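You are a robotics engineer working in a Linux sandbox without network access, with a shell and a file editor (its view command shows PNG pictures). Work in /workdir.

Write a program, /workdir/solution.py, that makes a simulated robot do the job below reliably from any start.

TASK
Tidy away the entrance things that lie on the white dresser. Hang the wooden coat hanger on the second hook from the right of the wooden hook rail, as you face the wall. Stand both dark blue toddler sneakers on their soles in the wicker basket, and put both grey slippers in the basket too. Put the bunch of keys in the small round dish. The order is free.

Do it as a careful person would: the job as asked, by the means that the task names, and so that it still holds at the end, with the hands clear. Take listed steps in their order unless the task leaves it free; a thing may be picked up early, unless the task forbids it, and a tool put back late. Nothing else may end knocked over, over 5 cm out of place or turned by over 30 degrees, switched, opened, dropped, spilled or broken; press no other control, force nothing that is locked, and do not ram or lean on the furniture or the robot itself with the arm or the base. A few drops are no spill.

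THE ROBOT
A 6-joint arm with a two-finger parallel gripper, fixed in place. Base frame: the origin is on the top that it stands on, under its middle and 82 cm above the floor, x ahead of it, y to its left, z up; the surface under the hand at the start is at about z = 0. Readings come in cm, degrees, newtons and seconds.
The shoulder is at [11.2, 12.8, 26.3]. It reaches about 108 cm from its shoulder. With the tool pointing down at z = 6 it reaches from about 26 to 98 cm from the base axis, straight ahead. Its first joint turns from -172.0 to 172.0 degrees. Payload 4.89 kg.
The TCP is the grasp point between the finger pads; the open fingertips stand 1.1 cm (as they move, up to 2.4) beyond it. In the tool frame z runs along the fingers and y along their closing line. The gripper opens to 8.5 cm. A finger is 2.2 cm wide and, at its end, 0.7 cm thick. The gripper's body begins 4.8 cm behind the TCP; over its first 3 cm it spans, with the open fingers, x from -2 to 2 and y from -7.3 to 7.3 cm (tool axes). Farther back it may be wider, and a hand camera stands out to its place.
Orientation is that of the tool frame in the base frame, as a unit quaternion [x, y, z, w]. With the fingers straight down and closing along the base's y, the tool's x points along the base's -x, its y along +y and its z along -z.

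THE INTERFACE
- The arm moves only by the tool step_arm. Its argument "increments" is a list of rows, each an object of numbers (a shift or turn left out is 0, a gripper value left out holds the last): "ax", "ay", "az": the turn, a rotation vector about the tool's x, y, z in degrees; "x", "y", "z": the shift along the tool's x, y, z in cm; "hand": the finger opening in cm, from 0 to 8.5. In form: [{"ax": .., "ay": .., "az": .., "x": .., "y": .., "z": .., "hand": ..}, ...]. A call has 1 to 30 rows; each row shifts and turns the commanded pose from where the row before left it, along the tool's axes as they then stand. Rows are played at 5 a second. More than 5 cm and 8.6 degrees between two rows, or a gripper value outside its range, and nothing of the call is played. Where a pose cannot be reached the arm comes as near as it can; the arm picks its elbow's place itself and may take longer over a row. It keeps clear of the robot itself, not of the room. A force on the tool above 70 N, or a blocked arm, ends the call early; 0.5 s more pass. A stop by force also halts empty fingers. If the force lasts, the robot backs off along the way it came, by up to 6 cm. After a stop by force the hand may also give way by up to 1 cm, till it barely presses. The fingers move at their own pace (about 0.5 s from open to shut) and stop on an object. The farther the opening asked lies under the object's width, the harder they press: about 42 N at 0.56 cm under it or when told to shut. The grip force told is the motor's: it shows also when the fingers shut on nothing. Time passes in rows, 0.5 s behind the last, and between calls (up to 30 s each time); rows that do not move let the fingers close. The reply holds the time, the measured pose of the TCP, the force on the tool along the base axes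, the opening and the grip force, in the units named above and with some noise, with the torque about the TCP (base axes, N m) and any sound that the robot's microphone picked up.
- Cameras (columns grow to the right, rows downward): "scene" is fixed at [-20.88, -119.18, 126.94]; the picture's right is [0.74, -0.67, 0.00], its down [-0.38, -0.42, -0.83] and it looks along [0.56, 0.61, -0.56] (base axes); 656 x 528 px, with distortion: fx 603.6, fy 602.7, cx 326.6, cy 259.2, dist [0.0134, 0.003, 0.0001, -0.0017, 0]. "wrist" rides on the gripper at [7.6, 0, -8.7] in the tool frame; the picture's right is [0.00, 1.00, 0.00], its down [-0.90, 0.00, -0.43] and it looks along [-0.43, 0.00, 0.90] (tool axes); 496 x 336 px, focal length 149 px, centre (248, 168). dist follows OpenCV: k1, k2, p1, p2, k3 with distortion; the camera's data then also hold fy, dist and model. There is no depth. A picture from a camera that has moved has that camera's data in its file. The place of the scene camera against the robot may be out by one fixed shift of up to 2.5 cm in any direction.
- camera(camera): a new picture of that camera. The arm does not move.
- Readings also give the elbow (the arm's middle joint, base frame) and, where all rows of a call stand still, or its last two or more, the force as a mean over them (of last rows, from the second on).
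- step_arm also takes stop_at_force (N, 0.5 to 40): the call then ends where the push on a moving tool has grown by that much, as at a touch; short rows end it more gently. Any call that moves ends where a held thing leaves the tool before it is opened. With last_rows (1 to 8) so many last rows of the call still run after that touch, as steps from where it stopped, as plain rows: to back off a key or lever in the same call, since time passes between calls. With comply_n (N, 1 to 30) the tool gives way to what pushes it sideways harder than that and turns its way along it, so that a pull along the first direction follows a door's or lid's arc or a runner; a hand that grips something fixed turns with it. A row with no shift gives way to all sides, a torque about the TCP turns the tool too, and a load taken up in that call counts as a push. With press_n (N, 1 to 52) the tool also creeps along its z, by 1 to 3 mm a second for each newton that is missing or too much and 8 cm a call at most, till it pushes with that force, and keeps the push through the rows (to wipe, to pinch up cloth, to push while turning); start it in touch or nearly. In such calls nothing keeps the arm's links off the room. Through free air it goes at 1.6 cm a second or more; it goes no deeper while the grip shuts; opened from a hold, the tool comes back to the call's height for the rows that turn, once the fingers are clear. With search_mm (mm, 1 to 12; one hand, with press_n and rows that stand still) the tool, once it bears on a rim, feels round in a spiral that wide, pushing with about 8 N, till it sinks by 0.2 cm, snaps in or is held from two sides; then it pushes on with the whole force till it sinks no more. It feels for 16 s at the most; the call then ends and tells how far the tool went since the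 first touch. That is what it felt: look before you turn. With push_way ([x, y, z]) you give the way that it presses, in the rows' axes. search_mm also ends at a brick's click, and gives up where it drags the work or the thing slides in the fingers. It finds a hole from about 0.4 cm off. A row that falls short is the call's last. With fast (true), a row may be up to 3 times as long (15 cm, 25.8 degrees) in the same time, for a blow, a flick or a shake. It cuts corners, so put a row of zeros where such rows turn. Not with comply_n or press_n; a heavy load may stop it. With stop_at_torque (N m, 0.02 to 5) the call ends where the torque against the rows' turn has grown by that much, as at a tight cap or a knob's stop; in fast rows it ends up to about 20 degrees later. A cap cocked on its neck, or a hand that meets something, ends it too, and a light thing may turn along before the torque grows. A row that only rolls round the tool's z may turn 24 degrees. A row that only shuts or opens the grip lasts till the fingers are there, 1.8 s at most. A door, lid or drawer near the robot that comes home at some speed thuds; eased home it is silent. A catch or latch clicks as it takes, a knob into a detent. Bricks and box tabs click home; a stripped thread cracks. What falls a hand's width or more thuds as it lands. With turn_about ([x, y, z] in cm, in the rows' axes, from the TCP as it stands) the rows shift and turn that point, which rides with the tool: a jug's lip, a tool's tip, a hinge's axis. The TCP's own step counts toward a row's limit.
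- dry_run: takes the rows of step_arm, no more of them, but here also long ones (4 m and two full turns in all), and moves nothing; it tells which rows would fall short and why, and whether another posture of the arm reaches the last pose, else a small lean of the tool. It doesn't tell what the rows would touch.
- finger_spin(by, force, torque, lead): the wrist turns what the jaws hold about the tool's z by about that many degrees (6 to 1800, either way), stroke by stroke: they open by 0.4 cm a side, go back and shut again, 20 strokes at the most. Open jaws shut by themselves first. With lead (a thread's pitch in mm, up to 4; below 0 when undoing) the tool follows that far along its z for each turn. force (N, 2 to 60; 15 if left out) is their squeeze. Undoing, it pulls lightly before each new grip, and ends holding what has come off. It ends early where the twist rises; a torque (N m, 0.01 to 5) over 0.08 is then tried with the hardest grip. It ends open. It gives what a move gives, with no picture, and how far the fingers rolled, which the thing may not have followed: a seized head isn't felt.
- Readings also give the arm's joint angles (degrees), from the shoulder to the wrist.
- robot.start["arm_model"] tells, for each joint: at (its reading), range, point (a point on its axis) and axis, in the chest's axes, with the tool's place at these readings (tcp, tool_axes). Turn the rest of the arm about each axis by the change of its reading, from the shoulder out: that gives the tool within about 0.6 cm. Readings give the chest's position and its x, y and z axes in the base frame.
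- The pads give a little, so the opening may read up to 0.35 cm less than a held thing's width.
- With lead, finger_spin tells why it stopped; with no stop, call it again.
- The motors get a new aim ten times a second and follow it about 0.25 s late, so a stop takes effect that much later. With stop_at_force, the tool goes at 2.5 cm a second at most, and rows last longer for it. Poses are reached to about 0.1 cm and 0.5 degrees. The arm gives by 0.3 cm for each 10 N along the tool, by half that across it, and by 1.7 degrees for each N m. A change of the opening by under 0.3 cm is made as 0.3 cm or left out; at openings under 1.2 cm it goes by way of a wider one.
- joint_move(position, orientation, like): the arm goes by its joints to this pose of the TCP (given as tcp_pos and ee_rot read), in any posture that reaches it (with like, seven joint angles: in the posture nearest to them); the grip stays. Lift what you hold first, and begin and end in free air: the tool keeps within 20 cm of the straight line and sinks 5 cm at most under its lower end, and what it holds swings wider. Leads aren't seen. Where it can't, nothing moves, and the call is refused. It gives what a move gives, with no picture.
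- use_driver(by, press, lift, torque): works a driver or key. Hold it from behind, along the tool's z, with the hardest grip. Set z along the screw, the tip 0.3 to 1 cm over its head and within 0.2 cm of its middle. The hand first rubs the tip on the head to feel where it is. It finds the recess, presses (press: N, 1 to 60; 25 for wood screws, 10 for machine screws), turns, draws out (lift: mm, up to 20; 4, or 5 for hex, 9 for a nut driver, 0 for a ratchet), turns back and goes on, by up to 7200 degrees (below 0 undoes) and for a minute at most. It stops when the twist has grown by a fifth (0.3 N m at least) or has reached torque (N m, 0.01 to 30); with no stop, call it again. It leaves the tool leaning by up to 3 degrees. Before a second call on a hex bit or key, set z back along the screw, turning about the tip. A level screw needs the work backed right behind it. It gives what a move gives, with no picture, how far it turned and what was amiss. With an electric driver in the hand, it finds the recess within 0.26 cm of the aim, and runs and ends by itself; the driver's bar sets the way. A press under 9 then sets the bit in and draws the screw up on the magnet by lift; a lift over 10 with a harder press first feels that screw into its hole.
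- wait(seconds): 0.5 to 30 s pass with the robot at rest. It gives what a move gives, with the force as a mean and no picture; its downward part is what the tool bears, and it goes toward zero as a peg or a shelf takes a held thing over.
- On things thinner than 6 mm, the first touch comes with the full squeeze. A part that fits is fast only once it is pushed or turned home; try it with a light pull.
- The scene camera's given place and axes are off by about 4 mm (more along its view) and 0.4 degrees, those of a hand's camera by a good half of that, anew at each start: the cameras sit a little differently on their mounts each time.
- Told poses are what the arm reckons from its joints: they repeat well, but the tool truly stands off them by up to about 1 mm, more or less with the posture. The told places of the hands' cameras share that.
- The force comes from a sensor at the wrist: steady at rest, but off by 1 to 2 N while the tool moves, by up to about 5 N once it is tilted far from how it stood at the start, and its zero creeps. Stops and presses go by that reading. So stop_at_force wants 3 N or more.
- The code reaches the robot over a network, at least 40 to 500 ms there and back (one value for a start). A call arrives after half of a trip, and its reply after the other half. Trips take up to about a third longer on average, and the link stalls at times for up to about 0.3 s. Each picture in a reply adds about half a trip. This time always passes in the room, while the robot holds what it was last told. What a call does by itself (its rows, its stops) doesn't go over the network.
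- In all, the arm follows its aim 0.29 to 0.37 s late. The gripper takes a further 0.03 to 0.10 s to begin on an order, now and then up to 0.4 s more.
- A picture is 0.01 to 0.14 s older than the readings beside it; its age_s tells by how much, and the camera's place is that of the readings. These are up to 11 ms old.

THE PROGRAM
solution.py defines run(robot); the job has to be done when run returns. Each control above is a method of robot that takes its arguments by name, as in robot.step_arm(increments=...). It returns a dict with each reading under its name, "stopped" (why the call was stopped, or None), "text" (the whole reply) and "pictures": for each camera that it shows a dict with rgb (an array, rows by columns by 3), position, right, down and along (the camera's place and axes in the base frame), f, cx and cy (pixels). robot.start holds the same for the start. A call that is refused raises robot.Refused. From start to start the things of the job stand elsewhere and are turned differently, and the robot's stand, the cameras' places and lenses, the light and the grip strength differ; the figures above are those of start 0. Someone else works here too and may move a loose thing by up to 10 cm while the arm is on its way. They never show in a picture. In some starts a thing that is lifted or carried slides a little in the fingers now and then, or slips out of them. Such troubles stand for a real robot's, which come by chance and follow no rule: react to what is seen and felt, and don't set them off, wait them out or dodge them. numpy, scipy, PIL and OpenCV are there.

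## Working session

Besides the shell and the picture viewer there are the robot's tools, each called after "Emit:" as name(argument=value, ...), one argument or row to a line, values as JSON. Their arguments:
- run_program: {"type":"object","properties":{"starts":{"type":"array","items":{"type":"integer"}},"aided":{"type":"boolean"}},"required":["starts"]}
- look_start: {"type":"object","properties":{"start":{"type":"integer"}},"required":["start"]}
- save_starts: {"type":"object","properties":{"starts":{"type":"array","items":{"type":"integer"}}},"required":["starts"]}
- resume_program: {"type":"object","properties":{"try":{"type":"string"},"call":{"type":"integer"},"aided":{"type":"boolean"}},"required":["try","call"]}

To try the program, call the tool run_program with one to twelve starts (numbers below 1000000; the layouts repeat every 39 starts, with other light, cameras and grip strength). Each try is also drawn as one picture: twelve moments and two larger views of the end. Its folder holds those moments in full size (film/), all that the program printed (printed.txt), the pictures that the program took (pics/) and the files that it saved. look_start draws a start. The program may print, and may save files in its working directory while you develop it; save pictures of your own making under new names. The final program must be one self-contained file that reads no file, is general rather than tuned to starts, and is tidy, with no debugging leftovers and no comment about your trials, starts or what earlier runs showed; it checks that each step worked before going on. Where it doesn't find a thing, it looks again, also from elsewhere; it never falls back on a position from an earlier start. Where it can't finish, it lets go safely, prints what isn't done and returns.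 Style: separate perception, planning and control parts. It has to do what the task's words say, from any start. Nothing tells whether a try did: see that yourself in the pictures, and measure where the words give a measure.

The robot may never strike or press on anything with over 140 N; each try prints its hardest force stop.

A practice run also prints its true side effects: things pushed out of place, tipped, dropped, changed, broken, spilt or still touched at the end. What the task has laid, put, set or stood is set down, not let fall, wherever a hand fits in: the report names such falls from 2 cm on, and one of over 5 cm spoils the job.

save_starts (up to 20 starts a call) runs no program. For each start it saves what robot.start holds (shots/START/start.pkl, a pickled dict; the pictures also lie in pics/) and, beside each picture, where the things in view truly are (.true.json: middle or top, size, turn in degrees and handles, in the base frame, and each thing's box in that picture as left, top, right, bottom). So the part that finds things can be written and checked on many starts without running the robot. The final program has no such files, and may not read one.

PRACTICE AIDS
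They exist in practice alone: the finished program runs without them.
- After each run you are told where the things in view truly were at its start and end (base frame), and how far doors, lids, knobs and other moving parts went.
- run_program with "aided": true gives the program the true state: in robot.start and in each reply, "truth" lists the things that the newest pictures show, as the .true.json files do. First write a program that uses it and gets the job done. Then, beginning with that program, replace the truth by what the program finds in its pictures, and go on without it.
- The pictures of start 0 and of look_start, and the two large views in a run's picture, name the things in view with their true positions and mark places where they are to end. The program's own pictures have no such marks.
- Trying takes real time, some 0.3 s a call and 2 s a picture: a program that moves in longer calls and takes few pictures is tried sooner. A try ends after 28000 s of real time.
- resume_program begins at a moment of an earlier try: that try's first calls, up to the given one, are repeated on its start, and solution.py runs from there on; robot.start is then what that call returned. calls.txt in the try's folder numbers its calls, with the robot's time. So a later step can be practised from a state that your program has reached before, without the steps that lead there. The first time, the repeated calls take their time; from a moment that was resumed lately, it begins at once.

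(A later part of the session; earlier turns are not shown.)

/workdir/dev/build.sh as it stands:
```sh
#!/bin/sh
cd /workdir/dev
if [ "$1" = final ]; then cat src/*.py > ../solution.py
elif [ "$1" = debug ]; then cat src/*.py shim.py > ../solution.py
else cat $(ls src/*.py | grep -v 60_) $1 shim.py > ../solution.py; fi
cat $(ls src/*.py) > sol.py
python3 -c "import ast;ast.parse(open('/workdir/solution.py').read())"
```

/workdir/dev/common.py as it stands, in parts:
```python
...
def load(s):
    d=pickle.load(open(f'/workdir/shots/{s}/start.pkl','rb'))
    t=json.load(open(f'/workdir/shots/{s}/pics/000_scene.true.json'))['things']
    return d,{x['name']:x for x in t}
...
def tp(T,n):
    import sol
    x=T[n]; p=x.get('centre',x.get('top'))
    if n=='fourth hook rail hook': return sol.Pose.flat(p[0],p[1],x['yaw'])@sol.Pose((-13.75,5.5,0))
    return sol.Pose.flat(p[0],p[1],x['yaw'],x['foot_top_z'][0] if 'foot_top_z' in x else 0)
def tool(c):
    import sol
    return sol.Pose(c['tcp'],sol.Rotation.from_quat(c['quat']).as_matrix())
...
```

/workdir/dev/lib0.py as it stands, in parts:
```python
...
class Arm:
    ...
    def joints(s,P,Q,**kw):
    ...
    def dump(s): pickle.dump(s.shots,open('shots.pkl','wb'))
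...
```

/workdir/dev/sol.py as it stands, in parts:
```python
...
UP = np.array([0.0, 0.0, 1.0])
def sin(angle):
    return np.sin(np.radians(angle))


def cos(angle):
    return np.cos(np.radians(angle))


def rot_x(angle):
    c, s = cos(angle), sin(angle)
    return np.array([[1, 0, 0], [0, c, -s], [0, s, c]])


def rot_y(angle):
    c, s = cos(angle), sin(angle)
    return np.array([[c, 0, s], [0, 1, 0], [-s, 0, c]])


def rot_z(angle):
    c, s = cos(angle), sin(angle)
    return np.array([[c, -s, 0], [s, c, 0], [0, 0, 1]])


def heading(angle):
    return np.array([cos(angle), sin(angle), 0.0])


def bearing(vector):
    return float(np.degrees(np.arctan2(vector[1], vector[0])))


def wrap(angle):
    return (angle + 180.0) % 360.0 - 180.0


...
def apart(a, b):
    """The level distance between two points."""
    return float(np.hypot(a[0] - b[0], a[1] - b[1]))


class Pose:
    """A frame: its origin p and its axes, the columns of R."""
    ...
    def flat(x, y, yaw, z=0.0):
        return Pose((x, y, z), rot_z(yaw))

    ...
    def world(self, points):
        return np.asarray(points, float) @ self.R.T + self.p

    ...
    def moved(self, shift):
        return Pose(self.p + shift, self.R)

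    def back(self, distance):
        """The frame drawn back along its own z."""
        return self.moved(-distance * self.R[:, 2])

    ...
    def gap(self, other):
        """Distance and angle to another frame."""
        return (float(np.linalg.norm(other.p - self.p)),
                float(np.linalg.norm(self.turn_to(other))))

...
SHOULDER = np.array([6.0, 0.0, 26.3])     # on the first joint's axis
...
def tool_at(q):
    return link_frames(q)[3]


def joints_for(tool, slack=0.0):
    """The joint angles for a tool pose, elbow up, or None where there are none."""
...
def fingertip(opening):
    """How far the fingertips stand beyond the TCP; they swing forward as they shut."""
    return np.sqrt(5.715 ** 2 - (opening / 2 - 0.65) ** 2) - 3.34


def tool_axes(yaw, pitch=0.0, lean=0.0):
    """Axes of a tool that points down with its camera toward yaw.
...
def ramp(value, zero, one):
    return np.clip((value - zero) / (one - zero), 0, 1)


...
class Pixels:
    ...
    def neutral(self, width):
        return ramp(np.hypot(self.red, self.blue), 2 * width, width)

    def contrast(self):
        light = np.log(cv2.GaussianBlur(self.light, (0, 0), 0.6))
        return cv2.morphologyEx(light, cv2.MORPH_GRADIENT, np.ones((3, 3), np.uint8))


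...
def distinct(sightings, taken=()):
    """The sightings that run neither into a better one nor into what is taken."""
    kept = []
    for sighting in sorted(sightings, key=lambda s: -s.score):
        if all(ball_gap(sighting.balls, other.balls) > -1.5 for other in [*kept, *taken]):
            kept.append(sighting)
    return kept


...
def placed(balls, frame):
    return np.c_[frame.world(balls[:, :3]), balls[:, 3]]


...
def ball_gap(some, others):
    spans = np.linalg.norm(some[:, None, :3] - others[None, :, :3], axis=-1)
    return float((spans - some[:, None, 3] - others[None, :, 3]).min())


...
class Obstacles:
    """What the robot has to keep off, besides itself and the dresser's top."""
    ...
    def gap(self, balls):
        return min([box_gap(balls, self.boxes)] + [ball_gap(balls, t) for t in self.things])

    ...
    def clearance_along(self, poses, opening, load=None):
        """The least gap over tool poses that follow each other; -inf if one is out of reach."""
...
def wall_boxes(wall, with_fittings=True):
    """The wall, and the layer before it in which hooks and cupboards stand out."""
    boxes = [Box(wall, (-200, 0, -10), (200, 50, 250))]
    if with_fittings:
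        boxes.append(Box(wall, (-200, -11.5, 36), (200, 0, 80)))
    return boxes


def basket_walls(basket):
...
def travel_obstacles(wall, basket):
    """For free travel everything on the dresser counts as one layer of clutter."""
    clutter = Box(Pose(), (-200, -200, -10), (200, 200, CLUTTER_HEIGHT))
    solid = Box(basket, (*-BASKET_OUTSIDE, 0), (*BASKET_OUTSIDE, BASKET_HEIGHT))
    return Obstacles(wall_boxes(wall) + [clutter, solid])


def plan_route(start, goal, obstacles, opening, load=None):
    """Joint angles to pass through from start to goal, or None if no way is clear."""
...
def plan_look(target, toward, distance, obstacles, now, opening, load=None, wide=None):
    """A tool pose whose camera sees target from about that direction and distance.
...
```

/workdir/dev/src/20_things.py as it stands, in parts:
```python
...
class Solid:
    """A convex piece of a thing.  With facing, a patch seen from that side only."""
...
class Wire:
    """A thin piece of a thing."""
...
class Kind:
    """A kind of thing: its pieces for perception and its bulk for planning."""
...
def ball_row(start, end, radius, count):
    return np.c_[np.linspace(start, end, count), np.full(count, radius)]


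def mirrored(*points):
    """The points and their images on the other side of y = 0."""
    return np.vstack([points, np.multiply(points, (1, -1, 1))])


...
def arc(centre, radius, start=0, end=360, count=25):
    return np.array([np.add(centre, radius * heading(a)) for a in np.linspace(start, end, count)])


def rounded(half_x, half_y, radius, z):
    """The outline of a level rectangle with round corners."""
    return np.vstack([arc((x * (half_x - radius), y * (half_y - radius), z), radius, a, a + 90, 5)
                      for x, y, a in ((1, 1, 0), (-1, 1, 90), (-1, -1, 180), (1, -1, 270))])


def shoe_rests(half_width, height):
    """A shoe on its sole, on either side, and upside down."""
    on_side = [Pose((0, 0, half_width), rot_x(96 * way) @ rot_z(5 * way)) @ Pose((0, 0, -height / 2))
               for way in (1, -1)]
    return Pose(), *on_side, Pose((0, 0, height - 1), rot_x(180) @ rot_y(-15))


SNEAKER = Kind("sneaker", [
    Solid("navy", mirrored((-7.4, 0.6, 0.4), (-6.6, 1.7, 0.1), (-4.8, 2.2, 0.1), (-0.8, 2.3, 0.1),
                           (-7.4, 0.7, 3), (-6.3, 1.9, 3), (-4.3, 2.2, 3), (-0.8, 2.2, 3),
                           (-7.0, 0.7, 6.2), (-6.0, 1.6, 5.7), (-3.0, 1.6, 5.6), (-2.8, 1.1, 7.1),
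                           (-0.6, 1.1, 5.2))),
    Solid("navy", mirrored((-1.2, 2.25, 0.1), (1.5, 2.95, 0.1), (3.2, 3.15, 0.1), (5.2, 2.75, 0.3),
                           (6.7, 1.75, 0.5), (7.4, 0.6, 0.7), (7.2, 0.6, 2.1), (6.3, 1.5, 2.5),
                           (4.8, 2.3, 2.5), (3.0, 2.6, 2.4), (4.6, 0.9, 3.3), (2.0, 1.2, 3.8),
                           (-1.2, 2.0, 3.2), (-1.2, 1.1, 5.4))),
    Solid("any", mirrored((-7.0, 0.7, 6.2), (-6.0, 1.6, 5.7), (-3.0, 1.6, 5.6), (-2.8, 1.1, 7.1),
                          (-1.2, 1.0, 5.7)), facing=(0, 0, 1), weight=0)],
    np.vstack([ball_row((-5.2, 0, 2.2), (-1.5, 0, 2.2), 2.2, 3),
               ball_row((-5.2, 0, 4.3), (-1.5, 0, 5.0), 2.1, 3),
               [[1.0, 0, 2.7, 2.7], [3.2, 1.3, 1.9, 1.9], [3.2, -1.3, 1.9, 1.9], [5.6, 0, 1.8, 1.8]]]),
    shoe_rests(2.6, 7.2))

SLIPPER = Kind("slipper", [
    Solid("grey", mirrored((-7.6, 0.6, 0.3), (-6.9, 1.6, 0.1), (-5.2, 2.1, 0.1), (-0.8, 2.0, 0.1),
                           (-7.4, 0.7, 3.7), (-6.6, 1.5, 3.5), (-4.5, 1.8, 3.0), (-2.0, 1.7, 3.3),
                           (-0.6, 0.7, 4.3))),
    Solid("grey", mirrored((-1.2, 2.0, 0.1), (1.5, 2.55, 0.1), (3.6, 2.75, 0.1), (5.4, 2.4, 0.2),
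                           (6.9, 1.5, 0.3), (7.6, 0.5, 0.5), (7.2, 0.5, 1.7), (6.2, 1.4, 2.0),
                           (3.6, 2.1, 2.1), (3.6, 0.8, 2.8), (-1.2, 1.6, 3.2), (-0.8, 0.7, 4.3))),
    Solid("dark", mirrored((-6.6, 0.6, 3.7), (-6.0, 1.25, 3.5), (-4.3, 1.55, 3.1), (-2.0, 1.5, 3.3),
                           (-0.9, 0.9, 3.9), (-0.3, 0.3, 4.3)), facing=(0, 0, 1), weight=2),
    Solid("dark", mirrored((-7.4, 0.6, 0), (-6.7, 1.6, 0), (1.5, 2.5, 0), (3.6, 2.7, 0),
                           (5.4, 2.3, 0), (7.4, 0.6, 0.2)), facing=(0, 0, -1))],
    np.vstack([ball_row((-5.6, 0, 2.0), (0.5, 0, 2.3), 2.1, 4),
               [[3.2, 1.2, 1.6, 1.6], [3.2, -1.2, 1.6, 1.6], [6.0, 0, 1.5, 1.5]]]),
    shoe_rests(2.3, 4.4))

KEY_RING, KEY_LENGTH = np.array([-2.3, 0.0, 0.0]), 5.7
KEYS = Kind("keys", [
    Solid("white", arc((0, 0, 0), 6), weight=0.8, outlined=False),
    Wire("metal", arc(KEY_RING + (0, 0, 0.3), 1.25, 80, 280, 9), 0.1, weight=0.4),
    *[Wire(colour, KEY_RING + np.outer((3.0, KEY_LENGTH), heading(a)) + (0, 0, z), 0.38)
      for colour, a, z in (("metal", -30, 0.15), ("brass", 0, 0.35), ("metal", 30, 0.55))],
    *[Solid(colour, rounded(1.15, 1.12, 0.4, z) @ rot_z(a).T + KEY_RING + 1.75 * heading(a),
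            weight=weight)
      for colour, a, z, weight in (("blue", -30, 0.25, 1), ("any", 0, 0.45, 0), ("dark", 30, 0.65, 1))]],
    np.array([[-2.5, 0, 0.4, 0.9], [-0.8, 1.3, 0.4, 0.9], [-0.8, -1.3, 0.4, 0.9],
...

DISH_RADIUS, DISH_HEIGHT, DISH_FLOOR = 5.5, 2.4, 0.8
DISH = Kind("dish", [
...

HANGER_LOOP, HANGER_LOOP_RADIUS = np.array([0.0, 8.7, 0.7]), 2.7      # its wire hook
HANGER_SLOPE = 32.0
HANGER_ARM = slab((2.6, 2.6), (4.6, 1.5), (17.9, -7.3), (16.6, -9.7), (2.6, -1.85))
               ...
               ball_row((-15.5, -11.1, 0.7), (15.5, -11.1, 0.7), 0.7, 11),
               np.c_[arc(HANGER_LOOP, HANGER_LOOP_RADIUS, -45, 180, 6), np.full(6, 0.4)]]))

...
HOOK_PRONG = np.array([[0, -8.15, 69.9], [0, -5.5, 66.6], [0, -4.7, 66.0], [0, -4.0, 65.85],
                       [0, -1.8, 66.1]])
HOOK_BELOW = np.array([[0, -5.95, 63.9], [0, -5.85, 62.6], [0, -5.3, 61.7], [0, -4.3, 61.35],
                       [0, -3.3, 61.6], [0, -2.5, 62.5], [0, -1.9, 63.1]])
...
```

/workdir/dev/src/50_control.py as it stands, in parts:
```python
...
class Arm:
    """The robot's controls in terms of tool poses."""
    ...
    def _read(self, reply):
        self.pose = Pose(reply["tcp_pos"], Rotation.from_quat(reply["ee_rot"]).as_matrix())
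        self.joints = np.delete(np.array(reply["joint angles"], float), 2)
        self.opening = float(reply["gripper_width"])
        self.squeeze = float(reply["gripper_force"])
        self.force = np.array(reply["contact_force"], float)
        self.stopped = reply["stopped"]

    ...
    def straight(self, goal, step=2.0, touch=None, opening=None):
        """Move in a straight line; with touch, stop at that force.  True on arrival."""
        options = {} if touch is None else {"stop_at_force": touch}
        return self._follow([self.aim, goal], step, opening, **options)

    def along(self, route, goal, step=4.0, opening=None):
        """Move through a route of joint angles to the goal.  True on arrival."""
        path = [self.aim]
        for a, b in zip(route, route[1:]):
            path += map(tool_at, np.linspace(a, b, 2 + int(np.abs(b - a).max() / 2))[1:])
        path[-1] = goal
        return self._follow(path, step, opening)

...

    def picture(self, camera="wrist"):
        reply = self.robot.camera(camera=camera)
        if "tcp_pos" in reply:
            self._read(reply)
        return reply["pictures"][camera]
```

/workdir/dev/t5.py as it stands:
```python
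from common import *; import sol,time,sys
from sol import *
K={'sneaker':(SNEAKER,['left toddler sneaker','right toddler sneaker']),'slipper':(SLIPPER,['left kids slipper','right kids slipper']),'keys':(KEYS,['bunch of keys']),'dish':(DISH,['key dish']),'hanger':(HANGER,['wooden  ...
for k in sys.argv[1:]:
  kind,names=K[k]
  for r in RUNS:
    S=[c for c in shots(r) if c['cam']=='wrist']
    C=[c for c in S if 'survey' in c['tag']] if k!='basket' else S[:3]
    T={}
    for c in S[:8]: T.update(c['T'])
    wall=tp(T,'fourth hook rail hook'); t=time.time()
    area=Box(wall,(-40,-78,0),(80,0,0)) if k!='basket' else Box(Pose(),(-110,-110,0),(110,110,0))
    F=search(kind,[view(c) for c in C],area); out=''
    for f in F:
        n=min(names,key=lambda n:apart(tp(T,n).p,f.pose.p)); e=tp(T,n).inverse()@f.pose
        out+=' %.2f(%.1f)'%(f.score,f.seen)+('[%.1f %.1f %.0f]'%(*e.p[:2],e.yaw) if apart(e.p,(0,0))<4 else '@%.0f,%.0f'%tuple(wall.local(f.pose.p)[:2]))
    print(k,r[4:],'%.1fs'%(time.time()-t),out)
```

```bash
cd /workdir/dev; sed -n 1,70p e6.py; cat thread.py | head -40; python3 - <<'E'
from common import *; import sol
from sol import *
o=[]
for s in range(39):
    d,T=load(s); T=dict(T); T.update({x['name']:x for x in json.load(open(f'/workdir/shots/{s}/pics/000_wrist.true.json'))['things']})
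    o.append('%d:'%s+'/'.join('%.0f'%apart(tp(T,n).p,SHOULDER) if n in T else '-' for n in ('bunch of keys','key dish','wooden hanger')))
print(' '.join(o))
E
```

```text
def true_pose(name):
    x=_TRUTH[name]; p=x.get('centre',x.get('top')); return Pose.flat(p[0],p[1],x['yaw'])
def key_points():
    P=[]
    for ang in (-30,0,30):
        F=Pose.flat(-2.3,0,ang)
        P+=[F.world((x,y,0)) for x in np.linspace(.45,2.8,7) for y in np.linspace(-1.2,1.2,7)]
        P+=[F.world((x,y,0)) for x in np.linspace(2.8,5.7,9) for y in (-.42,.42)]
    P+=[np.array([-2.3,0,0])+1.3*heading(a) for a in range(0,360,20)]
    return np.array(P)
def run(robot):
    a=Arm(robot)
    def snap(tag,cam='wrist'): _TAG[0]=tag; a.picture(cam); _TAG[0]=''
    basket=true_pose('basket'); wall=basket@Pose((-6.75,19.9,0))
    T=travel_obstacles(wall,basket); O=Obstacles(wall_boxes(wall)+basket_walls(basket))
    def go(goal,opening=None,load=None,step=4.):
        r=plan_route(a.joints,joints_for(goal),T,max(a.opening,opening or 0),load)
        if r is None: print('NO ROUTE'); raise SystemExit
        return a.along(r,goal,step,opening)
    N='bunch of keys'; home=true_pose(N).p.copy(); KP=key_points(); out=open('trials.txt','w')
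    for pitch in PITCHES:
      for rel in RELS:
        for tries in range(3):
            k=true_pose(N); yaw=k.yaw+rel
            L=(KP-(-.7,0,0))@rot_z(rel); inside=L[abs(L[:,0])<1.1]; lo,hi=inside[:,1].min(),inside[:,1].max()
            c=k.world((-.7,0,0))+heading(yaw+90)*(lo+hi)/2; w0=min(8.5,hi-lo+1.6)
            t=np.tan(np.radians(max(pitch,.01))); off=1.1*cos(pitch)-(min(.35/t,2.2*cos(pitch))-.35*t)/2
            c=c+heading(yaw)*off
            at=lambda w:flat_grasp(c,yaw,pitch,w0,w).tool
            g=flat_grasp(c,yaw,pitch,w0,w0)
            if O.clearance_along([g.hover,g.tool],w0)<.5: g=None; break
            go(g.hover,w0); a.straight(g.tool.back(2.5)); snap('low keys')
            if true_pose(N).gap(k)[0]<.3: break
            a.straight(g.hover)
        if g is None: print(pitch,rel,'unreachable',file=out); continue
        a.straight(g.tool.moved(-1*UP),.5,touch=4)
        z=a.pose.world((0,0,fingertip(a.opening)))[2]-1.1*sin(pitch)
        w=a.opening; fz=[]
        while w>.7:
            w-=.45; a._play([at(w).moved(UP*(z+.02))]*2,w); fz.append(a.force[2])
            if a.squeeze>6: break
        a.fingers(max(0,a.opening-.6)); w1=a.opening; sq=a.squeeze
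        here=a.aim; a.straight(here.moved(4*UP),1.5); robot.wait(seconds=3); snap('lift keys'); x=_TRUTH[N]
        held=x['centre'][2]>2
        print('pitch %d rel %d: z %.2f span %.1f w %.2f->%.2f sq %.0f fz %.1f..%.1f'%(pitch,rel,z,hi-lo,w1,a.opening,sq,min(fz),max(fz)),'HELD' if held else 'lost','tilt',x['tilt'],'turn',round(wrap(x['yaw']-k.yaw)),file=out); out.flush()
        if held:
            d=home-np.array(x['centre']); d[2]=0
            if joints_for(here.moved(d+4*UP)) is None: d*=0
            a.straight(here.moved(d+4*UP)); a.straight(here.moved(d+1*UP));  a.straight(here.moved(d),.5,touch=4)
        a.fingers(min(8.5,a.opening+1.5) if held else 5); a.straight(a.aim.back(6).moved(5*UP)); snap('hover keys')
PITCHES=(0,20,40); RELS=(0,180,30,-150,-30,150,60,-120,-60,120,90,-90,15,-15,165,-165)
from sol import *
def poly(P,n=6): P=np.array(P,float); return np.vstack([np.linspace(a,b,n) for a,b in zip(P,P[1:])])
prong=poly([(-2.65,69.9),(0,66.6),(.8,66.0),(1.5,65.85),(3.7,66.1)],14); J=poly([(-.45,63.9),(-.35,62.6),(.2,61.7),(1.2,61.35),(2.2,61.6),(3,62.5),(3.6,63.1)])
H=np.vstack([prong,J]); H=np.c_[np.zeros(len(H)),H[:,0]-5.5,H[:,1],np.full(len(H),.4)]
wire=np.vstack([poly([(-2.7,7.9),(-2.7,8.7)]),[(2.7*cos(a),8.7+2.7*sin(a)) for a in range(180,-41,-5)],poly([(2.07,6.96),(.6,5.8),(-.1,4.9),(-.15,3.2)])])
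B=np.vstack([np.c_[wire,np.zeros(len(wire)),np.full(len(wire),.16)],[[x,3.3-.08*x*x-d,0,.7] for x in np.linspace(-3,3,13) for d in (.7,1.4,2.1,2.8)]]); B[:,1]-=8.7
for tilt in (0,12,20,28):
    print('tilt',tilt)
    for v in (-9.5,-8.2,-7.2,-6.2,-5.4,-4.8,-4.2):
        best=max((ball_gap(placed(B,Pose((x,v,z),rot_x(90-tilt))),H),x,z) for x in np.arange(-.6,1.7,.2) for z in np.arange(-2.2,2,.15)+np.interp(v,prong[:,0]-5.5,prong[:,1]))
        print('  v %.1f gap %.2f x %.1f z %.1f'%(v,*best),end=';')
    print()
for tilt in (0,6,12,20):
    print(tilt,[round(ball_gap(placed(B,Pose((x,-4.3,66.42)-rot_x(90-tilt)@(0,2.45,0),rot_x(90-tilt))),H[len(prong):]),2) for x in (-.4,0,.4,.8)])
0:98/102/105 1:91/104/105 2:33/32/53 3:86/96/105 4:83/99/105 5:70/101/96 6:81/94/101 7:93/97/105 8:96/105/105 9:101/85/104 10:93/91/105 11:82/101/96 12:94/91/100 13:88/104/96 14:74/99/96 15:81/105/105 16:97/80/105 17:105/94/106 18:93/105/105 19:103/80/100 20:98/89/105 21:87/99/96 22:94/103/100 23:104/86/100 24:97/91/105 25:99/104/105 26:91/79/105 27:105/90/105 28:99/104/105 29:99/85/96 30:88/105/101 31:88/104/96 32:78/98/87 33:96/73/105 34:79/100/89 35:89/104/105 36:92/80/105 37:88/89/104 38:92/102/105
```

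```bash
cd /workdir/dev; cat > shim.py <<'E'


# ---------------- practice only ----------------
import pickle as _pickle, sys as _sys
_SHOTS=[]; _TRUTH={}; _TAG=['']; _LOG=open('log.txt','w'); _N=[0]
def _log(*a): print('[%d]'%_N[0],*a,file=_LOG); _LOG.flush()
def _where(k=2):
    fr=_sys._getframe(k); names=[]
    while fr is not None and len(names)<9:
        if fr.f_code.co_name[0] not in '_<' and fr.f_code.co_name not in('picture','view','run'): names.append(fr.f_code.co_name)
        fr=fr.f_back
    return '<'.join(names[:4])
class _Spy:
    def __init__(s,r): s.r=r; s.start=r.start; s.Refused=r.Refused; s.last=r.start; s._keep(r.start,'start')
    def _keep(s,r,tag):
        if 'tcp_pos' in r: s.last=r
        for x in r.get('truth') or []: _TRUTH[x['name']]=x
        for cam,c in r['pictures'].items():
            l=s.last; c=dict(c); c['rgb']=cv2.imencode('.png',c['rgb'])[1]
            c.update(cam=cam,tag=tag,truth=r.get('truth'),tcp=l['tcp_pos'],quat=l['ee_rot'],width=l['gripper_width'],call=_N[0]); _SHOTS.append(c)
    def __getattr__(s,name):
        f=getattr(s.r,name)
        def g(**k):
            _N[0]+=1; r=f(**k); w=_where()
            s._keep(r,'%d %s'%(_N[0],_TAG[0] or w))
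            if r.get('stopped'): _log('STOP',r['stopped'][:90],w,np.round(r['tcp_pos'],1),np.round(r['contact_force'],1))
            for l in r['text'].split('\n'):
                if 'sound' in l or 'heard' in l or 'short' in l: _log(l[:150],w)
            return r
        return g
_run=run
def run(robot):
    try: _run(_Spy(robot))
    finally: _pickle.dump(_SHOTS,open('shots.pkl','wb'))
E
cat > e7.py <<'E'
def true_pose(name):
    x=_TRUTH[name]; p=x.get('centre',x.get('top')); return Pose.flat(p[0],p[1],x['yaw'])
def run(robot):
    a=Arm(robot)
    def snap(tag,cam='wrist'): _TAG[0]=tag; a.picture(cam); _TAG[0]=''
    for r in (-70,70):
        q=a.joints.copy(); q[5]=robot.start['joint angles'][6]+r; p=tool_at(q); a.along([a.joints,q],p); snap('roll')
    basket=true_pose('basket'); wall=basket@Pose((-6.75,19.9,0))
    T=travel_obstacles(wall,basket); O=Obstacles(wall_boxes(wall)+basket_walls(basket))
    def go(goal,opening=None,load=None,step=4.):
        r=plan_route(a.joints,joints_for(goal),T,max(a.opening,opening or 0),load)
        if r is None: print('NO ROUTE'); raise SystemExit
        return a.along(r,goal,step,opening)
    N='bunch of keys'
    go(plan_look(wall.world((35,-48,0)),-UP,40,T,a.joints,8.5),8.5); snap('survey')
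    for trial in range(4):
        k=true_pose(N); rad=bearing(k.p-SHOULDER); spot=k.world((-.6,.5,.7))
        for pitch in range(10,60,5):
            axes=tool_axes(rad-8,pitch); tool=Pose(spot-axes@(-1.1,0,fingertip(0)),axes)
            if O.clearance_along([tool.moved(-UP),tool.back(6).moved(6*UP)],0)>-.5: break
        go(tool.back(6).moved(6*UP),0); a.straight(tool.moved(1.5*UP)); snap('low keys'); f0=a.force
        if true_pose(N).gap(k)[0]>.3: print('moved'); a.straight(tool.back(6).moved(6*UP)); continue
        a.straight(tool.moved(-.8*UP),.5,touch=4); here=a.pose; z=(here.p-tool.p)[2]; f=[(a.force-f0)[2]]
        for d in (1.5,3,4.5):
            a.straight(here.moved(-d*heading(rad)-.05*trial*UP),1.); f.append((a.force-f0)[2])
        fr=(a.force-f0)@heading(rad)
        snap('drag keys'); a.straight(a.aim.moved(2*UP)); a.straight(a.aim.back(6).moved(4*UP)); snap('hover keys'); k2=true_pose(N)
        print('r %.0f pitch %d z %.2f'%(apart(k.p,SHOULDER),pitch,z),np.round(f,1),'fr %.1f'%fr,'moved %.1f turn %.0f'%(apart(k.p,k2.p),wrap(k2.yaw-k.yaw)))
E
python3 - <<'E'
s=open('/workdir/dev/src/50_control.py').read()
s=s.replace('''    def picture(self, camera="wrist"):
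        reply = self.robot.camera(camera=camera)
        if "tcp_pos" in reply:
            self._read(reply)
        return reply["pictures"][camera]
''','''    def picture(self, camera="wrist"):
        return self.robot.camera(camera=camera)["pictures"][camera]
''')
open('/workdir/dev/src/50_control.py','w').write(s)
E
./build.sh e7.py
```

```text
(no output)
```

Emit:
run_program(
  starts=[17,19],
  aided=true,
)

```text
start 17: the program crashed; ended at 15 s after 6 calls; force stops 0; side effects: none; picture: runs/010_start17/film.png
truly, at the start (base frame, cm): wooden hanger middle [97.5, 52.6, 0.7], turned 6.0 degrees; fourth hook rail hook top [64.0, 59.4, 66.8], turned 0.0 degrees; right toddler sneaker middle [37.0, 2.3, 3.6], turned 69.0 degrees; basket top [57.0, 45.0, 0.8], turned 0.0 degrees; left toddler sneaker middle [54.9, 4.5, 3.6], turned 87.0 degrees; left kids slipper middle [77.5, 24.7, 2.3], turned 16.0 degrees; right kids slipper middle [74.3, 3.3, 2.2], turned 101.0 degrees; bunch of keys middle [111.0, 9.8, 0.3], turned -50.0 degrees; key dish top [100.3, -5.4, 0.8], turned 87.0 degrees
truly, at the end (base frame, cm): wooden hanger middle [97.5, 52.6, 0.7], turned 6.0 degrees; fourth hook rail hook top [64.0, 59.4, 66.8], turned 0.0 degrees; right toddler sneaker middle [37.0, 2.3, 3.6], turned 69.0 degrees; basket top [57.0, 45.0, 0.8], turned 0.0 degrees; left toddler sneaker middle [54.9, 4.5, 3.6], turned 87.0 degrees; left kids slipper middle [77.5, 24.7, 2.3], turned 16.0 degrees; right kids slipper middle [74.3, 3.3, 2.2], turned 101.0 degrees; bunch of keys middle [111.0, 9.8, 0.3], turned -50.0 degrees; key dish top [100.3, -5.4, 0.8], turned 87.0 degrees; trinket dish middle [100.3, -5.4, 1.2], turned 87.0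 degrees; right kids sneaker middle [106.9, 28.0, 3.5], turned 84.0 degrees
Traceback (most recent call last):
  File "solution.py", line 1096, in run
    try: _run(_Spy(robot))
         ~~~~^^^^^^^^^^^^^
  File "solution.py", line 1056, in run
    go(tool.back(6).moved(6*UP),0); a.straight(tool.moved(1.5*UP)); snap('low keys'); f0=a.force
    ~~^^^^^^^^^^^^^^^^^^^^^^^^^^^^
  File "solution.py", line 1046, in go
    r=plan_route(a.joints,joints_for(goal),T,max(a.opening,opening or 0),load)
  File "solution.py", line 807, in plan_route
    ends = min(gap(start), gap(goal))
                           ~~~^^^^^^
  File "solution.py", line 796, in gap
    return obstacles.clearance(q, opening, load)
           ~~~~~~~~~~~~~~~~~~~^^^^^^^^^^^^^^^^^^
  File "solution.py", line 748, in clearance
    upper, fore, wrist, tool = link_frames(q)
                               ~~~~~~~~~~~^^^
  File "solution.py", line 144, in link_frames
    swing = rot_z(q[0])
                  ~^^^
TypeError: 'NoneType' object is not subscriptable

start 19: the program crashed; ended at 14 s after 6 calls; force stops 0; side effects: none; picture: runs/010_start19/film.png
truly, at the start (base frame, cm): wooden hanger middle [26.5, 98.1, 0.7], turned 45.0 degrees; fourth hook rail hook top [-0.3, 83.7, 66.8], turned 45.0 degrees; right toddler sneaker middle [23.0, 29.1, 3.6], turned 140.0 degrees; basket top [5.0, 68.6, 0.8], turned 45.0 degrees; left toddler sneaker middle [21.1, 50.5, 3.6], turned -19.0 degrees; left kids slipper middle [42.3, 47.9, 2.3], turned -29.0 degrees; right kids slipper middle [34.6, 67.0, 2.2], turned -41.0 degrees; bunch of keys middle [67.7, 82.1, 0.3], turned 119.0 degrees; key dish top [62.0, 57.1, 0.8], turned 74.0 degrees
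truly, at the end (base frame, cm): wooden hanger middle [26.5, 98.1, 0.7], turned 45.0 degrees; fourth hook rail hook top [-0.3, 83.7, 66.8], turned 45.0 degrees; right toddler sneaker middle [23.0, 29.1, 3.6], turned 140.0 degrees; left toddler sneaker middle [21.1, 50.5, 3.6], turned -19.0 degrees; left kids slipper middle [42.3, 47.9, 2.3], turned -29.0 degrees; right kids slipper middle [34.6, 67.0, 2.2], turned -41.0 degrees; bunch of keys middle [67.7, 82.1, 0.3], turned 119.0 degrees; key dish top [62.0, 57.1, 0.8], turned 74.0 degrees; trinket dish middle [62.0, 57.1, 1.2], turned 74.0 degrees; right kids sneaker middle [52.3, 91.9, 3.5], turned 129.0 degrees; left kids sneaker middle [58.4, 98.0, 3.5], turned 137.0 degrees
Traceback (most recent call last):
  File "solution.py", line 1096, in run
    try: _run(_Spy(robot))
         ~~~~^^^^^^^^^^^^^
  File "solution.py", line 1056, in run
    go(tool.back(6).moved(6*UP),0); a.straight(tool.moved(1.5*UP)); snap('low keys'); f0=a.force
    ~~^^^^^^^^^^^^^^^^^^^^^^^^^^^^
  File "solution.py", line 1046, in go
    r=plan_route(a.joints,joints_for(goal),T,max(a.opening,opening or 0),load)
  File "solution.py", line 807, in plan_route
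    ends = min(gap(start), gap(goal))
                           ~~~^^^^^^
  File "solution.py", line 796, in gap
    return obstacles.clearance(q, opening, load)
           ~~~~~~~~~~~~~~~~~~~^^^^^^^^^^^^^^^^^^
  File "solution.py", line 748, in clearance
    upper, fore, wrist, tool = link_frames(q)
                               ~~~~~~~~~~~^^^
  File "solution.py", line 144, in link_frames
    swing = rot_z(q[0])
                  ~^^^
TypeError: 'NoneType' object is not subscriptable
```

```bash
cd /workdir/dev; wc -l src/*; python3 - <<'E'
s=open('e7.py').read()
s=s.replace("for pitch in range(10,60,5):\n            axes=tool_axes(rad-8,pitch)","for pitch,dy in itertools.product(range(10,60,5),(-15,-20,-25,0,5)):\n            axes=tool_axes(rad+dy,pitch)")
s=s.replace(">-.5: break",">-.5: break\n        else: print('none'); return")
open('e7.py','w').write(s)
from sol import *
for r in (95,100,105,107):
  for pitch,dy in itertools.product(range(10,65,5),(-15,-20,-25,0,5)):
    axes=tool_axes(dy,pitch); tool=Pose((6+r,0,.7)-axes@(-1.1,0,fingertip(0)),axes)
    if Obstacles().clearance_along([tool.moved(-UP),tool.back(6).moved(6*UP)],0)>-.5: print(r,pitch,dy,joints_for(tool).round(),Obstacles().clearance_along([tool],0)); break
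E
./build.sh e7.py
```

```text
   15 src/00_head.py
  177 src/10_geometry.py
  156 src/20_things.py
  333 src/30_perception.py
  275 src/40_planning.py
   79 src/50_control.py
 1035 total
95 10 -15 [  -8.   82.   17.  110.   91. -173.] 4.639884358128956
100 25 -15 [  -7.   83.   22.  130.   93. -173.] 4.2644315400609845
105 40 0 [ -9.  90.  17. 146.  84. 173.] 3.5711054208754383
107 55 5 [-10.  95.  15. 164.  78. 171.] 2.6071550298192414
```

Emit:
run_program(
  starts=[17,19],
  aided=true,
)

```text
start 17: the program ran to its end; ended at 89 s after 51 calls; force stops 0; side effects: none; picture: runs/011_start17/film.png
truly, at the start (base frame, cm): wooden hanger middle [97.5, 52.6, 0.7], turned 6.0 degrees; fourth hook rail hook top [64.0, 59.4, 66.8], turned 0.0 degrees; right toddler sneaker middle [37.0, 2.3, 3.6], turned 69.0 degrees; basket top [57.0, 45.0, 0.8], turned 0.0 degrees; left toddler sneaker middle [54.9, 4.5, 3.6], turned 87.0 degrees; left kids slipper middle [77.5, 24.7, 2.3], turned 16.0 degrees; right kids slipper middle [74.3, 3.3, 2.2], turned 101.0 degrees; bunch of keys middle [111.0, 9.8, 0.3], turned -50.0 degrees; key dish top [100.3, -5.4, 0.8], turned 87.0 degrees
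truly, at the end (base frame, cm): wooden hanger middle [97.5, 52.6, 0.7], turned 6.0 degrees; fourth hook rail hook top [64.0, 59.4, 66.8], turned 0.0 degrees; right toddler sneaker middle [37.0, 2.3, 3.6], turned 69.0 degrees; left toddler sneaker middle [54.9, 4.5, 3.6], turned 87.0 degrees; left kids slipper middle [77.5, 24.7, 2.3], turned 16.0 degrees; right kids slipper middle [74.3, 3.3, 2.2], turned 101.0 degrees; bunch of keys middle [93.5, 8.2, 0.3], turned -49.0 degrees; key dish top [100.3, -5.4, 0.8], turned 87.0 degrees; trinket dish middle [100.3, -5.4, 1.2], turned 87.0 degrees; right kids sneaker middle [106.9, 28.0, 3.5], turned 84.0 degrees; cabinet key middle [119.9, 16.2, 0.1], turned 0.0 degrees; left kids sneaker middle [115.6, 28.0, 3.5], turned 92.0 degrees; top right hall dresser drawer middle [83.9, 17.7, -17.1], slid to 0.0 (shut 0.0, open 63.3)
truly, parts that move: top right hall dresser drawer slides from 0 (shut) to 633 (open) mm: 0 at the start, 0 to 0 on the way, 0 at the end
r 105 pitch 45 z -0.12 [ 1.5  1.6 -0.2  2.4] fr 1.3 moved 4.3 turn 0
r 101 pitch 25 z -0.09 [1.2 1.7 2.2 2. ] fr 2.0 moved 4.3 turn 0
r 97 pitch 15 z -0.10 [0.5 1.9 2.  2.9] fr 0.3 moved 4.4 turn 1
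r 92 pitch 10 z -0.06 [0.7 3.3 4.5 3.7] fr 1.6 moved 4.5 turn 0

start 19: the program ran to its end; ended at 86 s after 51 calls; force stops 0; side effects: none; picture: runs/011_start19/film.png
truly, at the start (base frame, cm): wooden hanger middle [26.5, 98.1, 0.7], turned 45.0 degrees; fourth hook rail hook top [-0.3, 83.7, 66.8], turned 45.0 degrees; right toddler sneaker middle [23.0, 29.1, 3.6], turned 140.0 degrees; basket top [5.0, 68.6, 0.8], turned 45.0 degrees; left toddler sneaker middle [21.1, 50.5, 3.6], turned -19.0 degrees; left kids slipper middle [42.3, 47.9, 2.3], turned -29.0 degrees; right kids slipper middle [34.6, 67.0, 2.2], turned -41.0 degrees; bunch of keys middle [67.7, 82.1, 0.3], turned 119.0 degrees; key dish top [62.0, 57.1, 0.8], turned 74.0 degrees
truly, at the end (base frame, cm): wooden hanger middle [26.5, 98.1, 0.7], turned 45.0 degrees; fourth hook rail hook top [-0.3, 83.7, 66.8], turned 45.0 degrees; right toddler sneaker middle [23.0, 29.1, 3.6], turned 140.0 degrees; left toddler sneaker middle [21.1, 50.5, 3.6], turned -19.0 degrees; left kids slipper middle [42.3, 47.9, 2.3], turned -29.0 degrees; right kids slipper middle [34.6, 67.0, 2.2], turned -41.0 degrees; bunch of keys middle [62.5, 74.8, 0.3], turned 116.0 degrees; key dish top [62.0, 57.1, 0.8], turned 74.0 degrees; trinket dish middle [62.0, 57.1, 1.2], turned 74.0 degrees; right kids sneaker middle [52.3, 91.9, 3.5], turned 129.0 degrees; cabinet key middle [69.8, 92.7, 0.1], turned 45.0 degrees; left kids sneaker middle [58.4, 98.0, 3.5], turned 137.0 degrees
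r 103 pitch 30 z 0.09 [ 1.  -0.6 -0.4 -0.4] fr 0.5 moved 0.1 turn 0
r 103 pitch 30 z 0.10 [ 1.  -0.1 -0.2 -0.4] fr 0.2 moved 0.2 turn 0
r 102 pitch 30 z 0.10 [0.7 2.2 3.1 2.1] fr 1.7 moved 4.5 turn -1
r 98 pitch 15 z 0.09 [0.3 1.9 1.8 1.9] fr 0.5 moved 4.2 turn -2
```

```bash
cd /workdir/dev; python3 - <<'E'
import re
s=open('src/20_things.py').read()
a=s.index('SNEAKER = Kind'); b=s.index('DISH_RADIUS,')
s=s[:a]+'''SNEAKER = Kind("sneaker", [
    Solid("navy", mirrored((-7.2, 0.5, 0.4), (-6.3, 1.9, 0), (-4.8, 2.1, 0), (-0.5, 2.1, 0),
                           (-7.2, 0.7, 2.9), (-6.0, 1.7, 2.8), (-4.0, 2.0, 3.0), (-0.7, 2.1, 3.4),
                           (-6.6, 0.5, 5.9), (-5.6, 1.3, 5.4), (-2.5, 1.8, 5.4), (-2.3, 0.9, 7.1),
                           (-0.1, 1.3, 5.2))),
    Solid("navy", mirrored((-1.2, 2.0, 0), (1.5, 2.7, 0), (3.2, 3.2, 0), (5.3, 2.9, 0.2),
                           (6.5, 2.0, 0.2), (7.3, 0.8, 0.4), (7.2, 0.8, 2.1), (6.5, 1.5, 2.5),
                           (4.5, 2.3, 2.5), (2.8, 2.8, 2.2), (4.6, 0.9, 3.3), (2.0, 1.2, 3.8),
                           (-0.8, 2.0, 3.5), (-1.2, 1.1, 5.7))),
    Solid("any", mirrored((-6.6, 0.5, 5.9), (-5.6, 1.3, 5.4), (-2.6, 1.5, 5.4), (-2.3, 0.9, 7.1),
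                          (-0.8, 0.9, 5.7)), facing=(0, 0, 1), weight=0)],
    np.vstack([ball_row((-5.2, 0, 2.2), (-1.5, 0, 2.2), 2.2, 3),
               ball_row((-5.0, 0, 4.1), (-1.5, 0, 5.0), 2.0, 3),
               [[1.0, 0, 2.7, 2.7], [3.2, 1.3, 1.9, 1.9], [3.2, -1.3, 1.9, 1.9], [5.6, 0, 1.8, 1.8]]]),
    shoe_rests(2.6, 7.2))

SLIPPER = Kind("slipper", [
    Solid("grey", mirrored((-7.5, 0.7, 0.4), (-6.7, 1.6, 0), (-5.3, 2.1, 0), (-1.1, 1.9, 0),
                           (-7.0, 0.6, 3.4), (-6.5, 1.6, 3.2), (-4.5, 2.1, 3.0), (-1.5, 1.9, 3.5),
                           (-0.3, 0.7, 4.3))),
    Solid("grey", mirrored((-1.0, 1.8, 0), (1.7, 2.6, 0), (3.8, 2.8, 0), (5.8, 2.4, 0.3),
                           (7.1, 1.6, 0.4), (7.7, 0.5, 0.4), (7.4, 0.6, 1.7), (6.4, 1.7, 2.1),
                           (3.9, 2.5, 2.1), (3.6, 0.8, 2.9), (-0.9, 1.8, 3.6), (-0.3, 0.8, 4.4))),
    Solid("dark", mirrored((-6.6, 0.6, 3.3), (-6.2, 1.2, 3.2), (-4.4, 1.6, 2.9), (-2.0, 1.45, 3.1),
                           (-1.0, 0.9, 4.1), (-0.1, 0.3, 4.4)), facing=(0, 0, 1), weight=2),
    Solid("dark", mirrored((-7.4, 0.6, 0), (-6.7, 1.6, 0), (1.7, 2.5, 0), (3.8, 2.7, 0),
                           (5.8, 2.3, 0), (7.5, 0.6, 0.2)), facing=(0, 0, -1))],
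    np.vstack([ball_row((-5.6, 0, 2.0), (0.5, 0, 2.3), 2.05, 4),
               [[3.2, 1.2, 1.6, 1.6], [3.2, -1.2, 1.6, 1.6], [6.0, 0, 1.5, 1.5]]]),
    shoe_rests(2.3, 4.4))

KEY_RING, KEY_RING_RADIUS = np.array([-2.2, 0.0, 0.0]), 1.3
KEY_LENGTH, KEY_FAN, KEYS_HEIGHT = 5.7, (-30, 0, 30), 0.7


def key_bunch(heads):
    """Three keys that fan out from a ring: (colour, angle) of each head, the lowest first."""
    blades = [Wire("metal" if angle else "brass",
                   KEY_RING + np.outer((3.0, KEY_LENGTH), heading(angle)) + 0.35 * UP, 0.38)
              for angle in KEY_FAN]
    heads = [Solid(colour, Pose(KEY_RING, rot_z(angle)).world(
        rounded(1.15, 1.12, 0.4, 0.25 + 0.2 * level) + (1.75, 0, 0)), weight=float(colour != "any"))
        for level, (colour, angle) in enumerate(heads)]
    ring = Wire("metal", arc(KEY_RING + 0.3 * UP, KEY_RING_RADIUS, 80, 280, 9), 0.1, weight=0.4)
    around = Solid("white", arc((0, 0, 0), 6), weight=0.8, outlined=False)
    balls = np.array([[-2.4, 0, 0.4, 1.1], [-0.7, 1.1, 0.4, 1.2], [-0.7, -1.1, 0.4, 1.2],
                      [2.2, 2.5, 0.4, 0.7], [2.2, -2.5, 0.4, 0.7], [2.9, 0, 0.4, 0.7]])
    return Kind("keys", [around, ring, *blades, *heads], balls, cell=0.4)


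KEYS = key_bunch([("blue", -30), ("any", 0), ("dark", 30)])
KEYS_OVERTURNED = key_bunch([("dark", -30), ("any", 0), ("blue", 30)])

'''+s[b:]
a=s.index('DISH_RADIUS,'); b=s.index('HANGER_LOOP,')
s=s[:a]+'''DISH_RADIUS, DISH_HEIGHT = 5.5, 2.4
DISH_FLOOR_RADIUS, DISH_FLOOR = 3.0, 0.8
DISH = Kind("dish", [
    Solid("smooth", arc((0, 0, DISH_HEIGHT), DISH_RADIUS - 0.3, count=37), outlined=False),
    Wire("rim", arc((0, 0, DISH_HEIGHT), DISH_RADIUS, count=37), 0.45)],
    np.vstack([np.c_[arc((0, 0, 1.9), DISH_RADIUS - 0.5, count=31), np.full(31, 0.6)],
               [0, 0, -3, 4]]), cell=0.5, period=1.0)

'''+s[b:]
s=s.replace('HANGER_SLOPE = 32.0','HANGER_SLOPE, HANGER_THICKNESS = 31.5, 1.4\nHANGER_OVERTURNED = Pose((0, 0, HANGER_THICKNESS), rot_y(180))')
s=s.replace('''np.full(6, 0.4)]]))''','''np.full(6, 0.4)]]),
    (Pose(), HANGER_OVERTURNED))''')
s=s.replace("from_nothing","")
open('src/20_things.py','w').write(s)
s=open('src/30_perception.py').read()
s=s.replace('''    "grey":''','''    "smooth": lambda p: ramp(p.light, 0.5, 0.8) * p.neutral(0.07) * ramp(p.contrast(), 0.14, 0.05),
    "grey":''')
s=s.replace("ball_gap(sighting.balls, other.balls) > -1.5 for other","ball_gap(sighting.balls, other.balls) > -1.0 for other")
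open('src/30_perception.py','w').write(s)
E
./build.sh final; python3 t5.py dish sneaker | cut -c1-150
cat > thread.py <<'E'
from sol import *
def poly(P,n=6): P=np.array(P,float); return np.vstack([np.linspace(a,b,n) for a,b in zip(P,P[1:])])
prong=poly(HOOK_PRONG,12); J=poly(HOOK_BELOW)
Hp=np.c_[prong,np.full(len(prong),.38)]; Hj=np.c_[J,np.full(len(J),.38)]; H=np.vstack([Hp,Hj])
wire=np.vstack([poly([(-2.7,7.9),(-2.7,8.7)]),[(2.7*cos(a),8.7+2.7*sin(a)) for a in range(180,-41,-5)],poly([(2.07,6.96),(.6,5.8),(-.1,4.9),(-.15,3.2)])])
B=np.vstack([np.c_[wire,np.zeros(len(wire)),np.full(len(wire),.16)],[[x,3.1-.07*x*x-d,0,.75] for x in np.linspace(-3,3,13) for d in (.6,1.4,2.1,2.8)]]); B[:,1]-=8.7
def gap(w,H=H): return ball_gap(placed(B,Pose(w[:3],rot_x(90-w[3]))),H)
if __name__=='__main__':
  for tilt in (20,26,32):
    print('tilt',tilt)
    for z in (70.4,69.6,68.8,68,67.2,66.4,65.6,64.8,64.3):
        best=max((gap((x,y,z,tilt)),x,y) for x in np.arange(-.4,1.3,.2) for y in np.arange(-9 if z>69.7 else -8.4 if z>69 else -7.6 if z>68.5 else -7,-3.9,.2))
        print('  z %.1f gap %.2f x %.1f y %.1f'%(z,*best),end=';')
    print()
  for tilt in (0,6,12,18):
    print(tilt,[(round(gap((x,-4.2-2.3*sin(tilt),65.9-2.1*cos(tilt),tilt),Hj),2),round(gap((x,-4.2-2.3*sin(tilt),65.9-2.1*cos(tilt),tilt),Hp),2)) for x in (0,.4,.8)])
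E
python3 thread.py
```

```text
dish start0 0.5s  0.50(1.0)[-0.6 -0.2 92] 0.33(1.0)@-25,-52 0.33(1.0)@18,-47
dish start1 0.5s  0.45(1.0)[-0.1 -0.3 175] 0.36(1.0)@17,-36 0.34(1.0)@17,-52 0.33(1.0)@36,-43 0.32(1.0)@45,-63
dish start3 0.4s  0.50(1.0)[0.2 -0.3 -36] 0.36(1.0)@37,-66 0.34(1.0)@-8,-40 0.32(0.9)@27,-69 0.32(1.0)@45,-46
dish start2 0.4s  0.43(1.0)[0.2 -0.2 -16] 0.34(1.0)@31,-40 0.34(1.0)@-38,-51 0.33(1.0)@2,-36 0.33(1.0)@-5,-36
dish start7 0.4s  0.34(1.0)@-2,-55 0.34(1.0)@-10,-47 0.33(1.0)@7,-46
dish start17 0.4s  0.50(1.0)[-0.1 -0.2 -87] 0.34(1.0)@29,-47 0.33(1.0)@2,-36 0.31(1.0)@-7,-36
dish start19 0.4s  0.46(1.0)[0.1 -0.4 -35] 0.34(1.0)@27,-66 0.34(1.0)@12,-69 0.33(1.0)@35,-44
dish start26 0.4s  0.49(1.0)[0.3 -0.2 54] 0.35(1.0)@20,-69 0.34(0.9)@12,-69 0.32(0.8)@37,-68
dish start34 0.4s  0.47(1.0)[0.3 0.0 93] 0.35(0.9)@75,-69 0.33(1.0)@57,-69 0.33(1.0)@13,-48
sneaker start0 0.7s  0.54(1.0)[0.1 -0.2 0] 0.52(0.9)[-0.1 0.1 -0]
sneaker start1 0.7s  0.55(1.0)[0.1 0.4 -0] 0.47(1.0)[-0.2 -0.3 -4]
sneaker start3 0.7s  0.60(1.0)[0.2 0.0 -1] 0.52(1.0)[0.2 0.1 -2]
sneaker start2 0.7s  0.55(1.0)[-0.2 0.4 2] 0.46(0.9)[0.2 0.5 -4]
sneaker start7 0.7s  0.52(0.3)@-26,-68 0.50(0.4)[-0.9 -0.4 -167]
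sneaker start17 0.5s  0.61(1.0)[-0.1 0.0 -1] 0.61(1.0)[0.0 -0.1 -1]
sneaker start19 0.6s  0.63(1.0)[-0.3 -0.1 4] 0.48(1.0)[0.2 -0.3 -1]
sneaker start26 0.5s  0.65(1.0)[-0.2 0.1 -1] 0.56(1.0)[-0.3 -0.1 2]
sneaker start34 0.6s  0.62(1.0)[0.2 -0.1 0] 0.57(0.8)[0.0 -0.2 -2]
tilt 20
  z 70.4 gap 2.15 x 0.0 y -9.0;  z 69.6 gap 1.91 x 0.0 y -8.0;  z 68.8 gap 1.81 x 0.0 y -7.2;  z 68.0 gap 1.64 x 0.0 y -6.8;  z 67.2 gap 1.28 x 0.2 y -6.6;  z 66.4 gap 1.04 x 0.4 y -6.2;  z 65.6 gap 0.82 x 1.0 y -5.4;  z 64.8 gap 0.67 x 0.8 y -5.0;  z 64.3 gap 0.40 x 0.2 y -5.0;
tilt 26
  z 70.4 gap 2.23 x 0.0 y -9.0;  z 69.6 gap 1.97 x 0.0 y -8.0;  z 68.8 gap 1.91 x 0.2 y -7.2;  z 68.0 gap 1.86 x 0.2 y -6.6;  z 67.2 gap 1.49 x 0.4 y -6.4;  z 66.4 gap 1.22 x 0.6 y -6.0;  z 65.6 gap 0.99 x 0.4 y -5.8;  z 64.8 gap 0.71 x 0.6 y -5.0;  z 64.3 gap 0.31 x 0.0 y -5.0;
tilt 32
  z 70.4 gap 2.31 x 0.0 y -9.0;  z 69.6 gap 2.00 x 0.0 y -8.0;  z 68.8 gap 1.98 x 0.0 y -7.2;  z 68.0 gap 2.00 x 0.0 y -6.6;  z 67.2 gap 1.68 x 0.0 y -6.4;  z 66.4 gap 1.34 x 0.0 y -6.2;  z 65.6 gap 1.11 x 0.2 y -5.8;  z 64.8 gap 0.68 x 0.0 y -5.4;  z 64.3 gap 0.19 x 0.0 y -5.4;
0 [(0.22, 0.05), (0.53, 0.02), (0.85, -0.09)]
6 [(0.27, 0.06), (0.58, 0.02), (0.89, -0.09)]
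12 [(0.34, 0.06), (0.65, 0.02), (0.97, -0.09)]
18 [(0.42, 0.05), (0.71, 0.01), (1.02, -0.09)]
```

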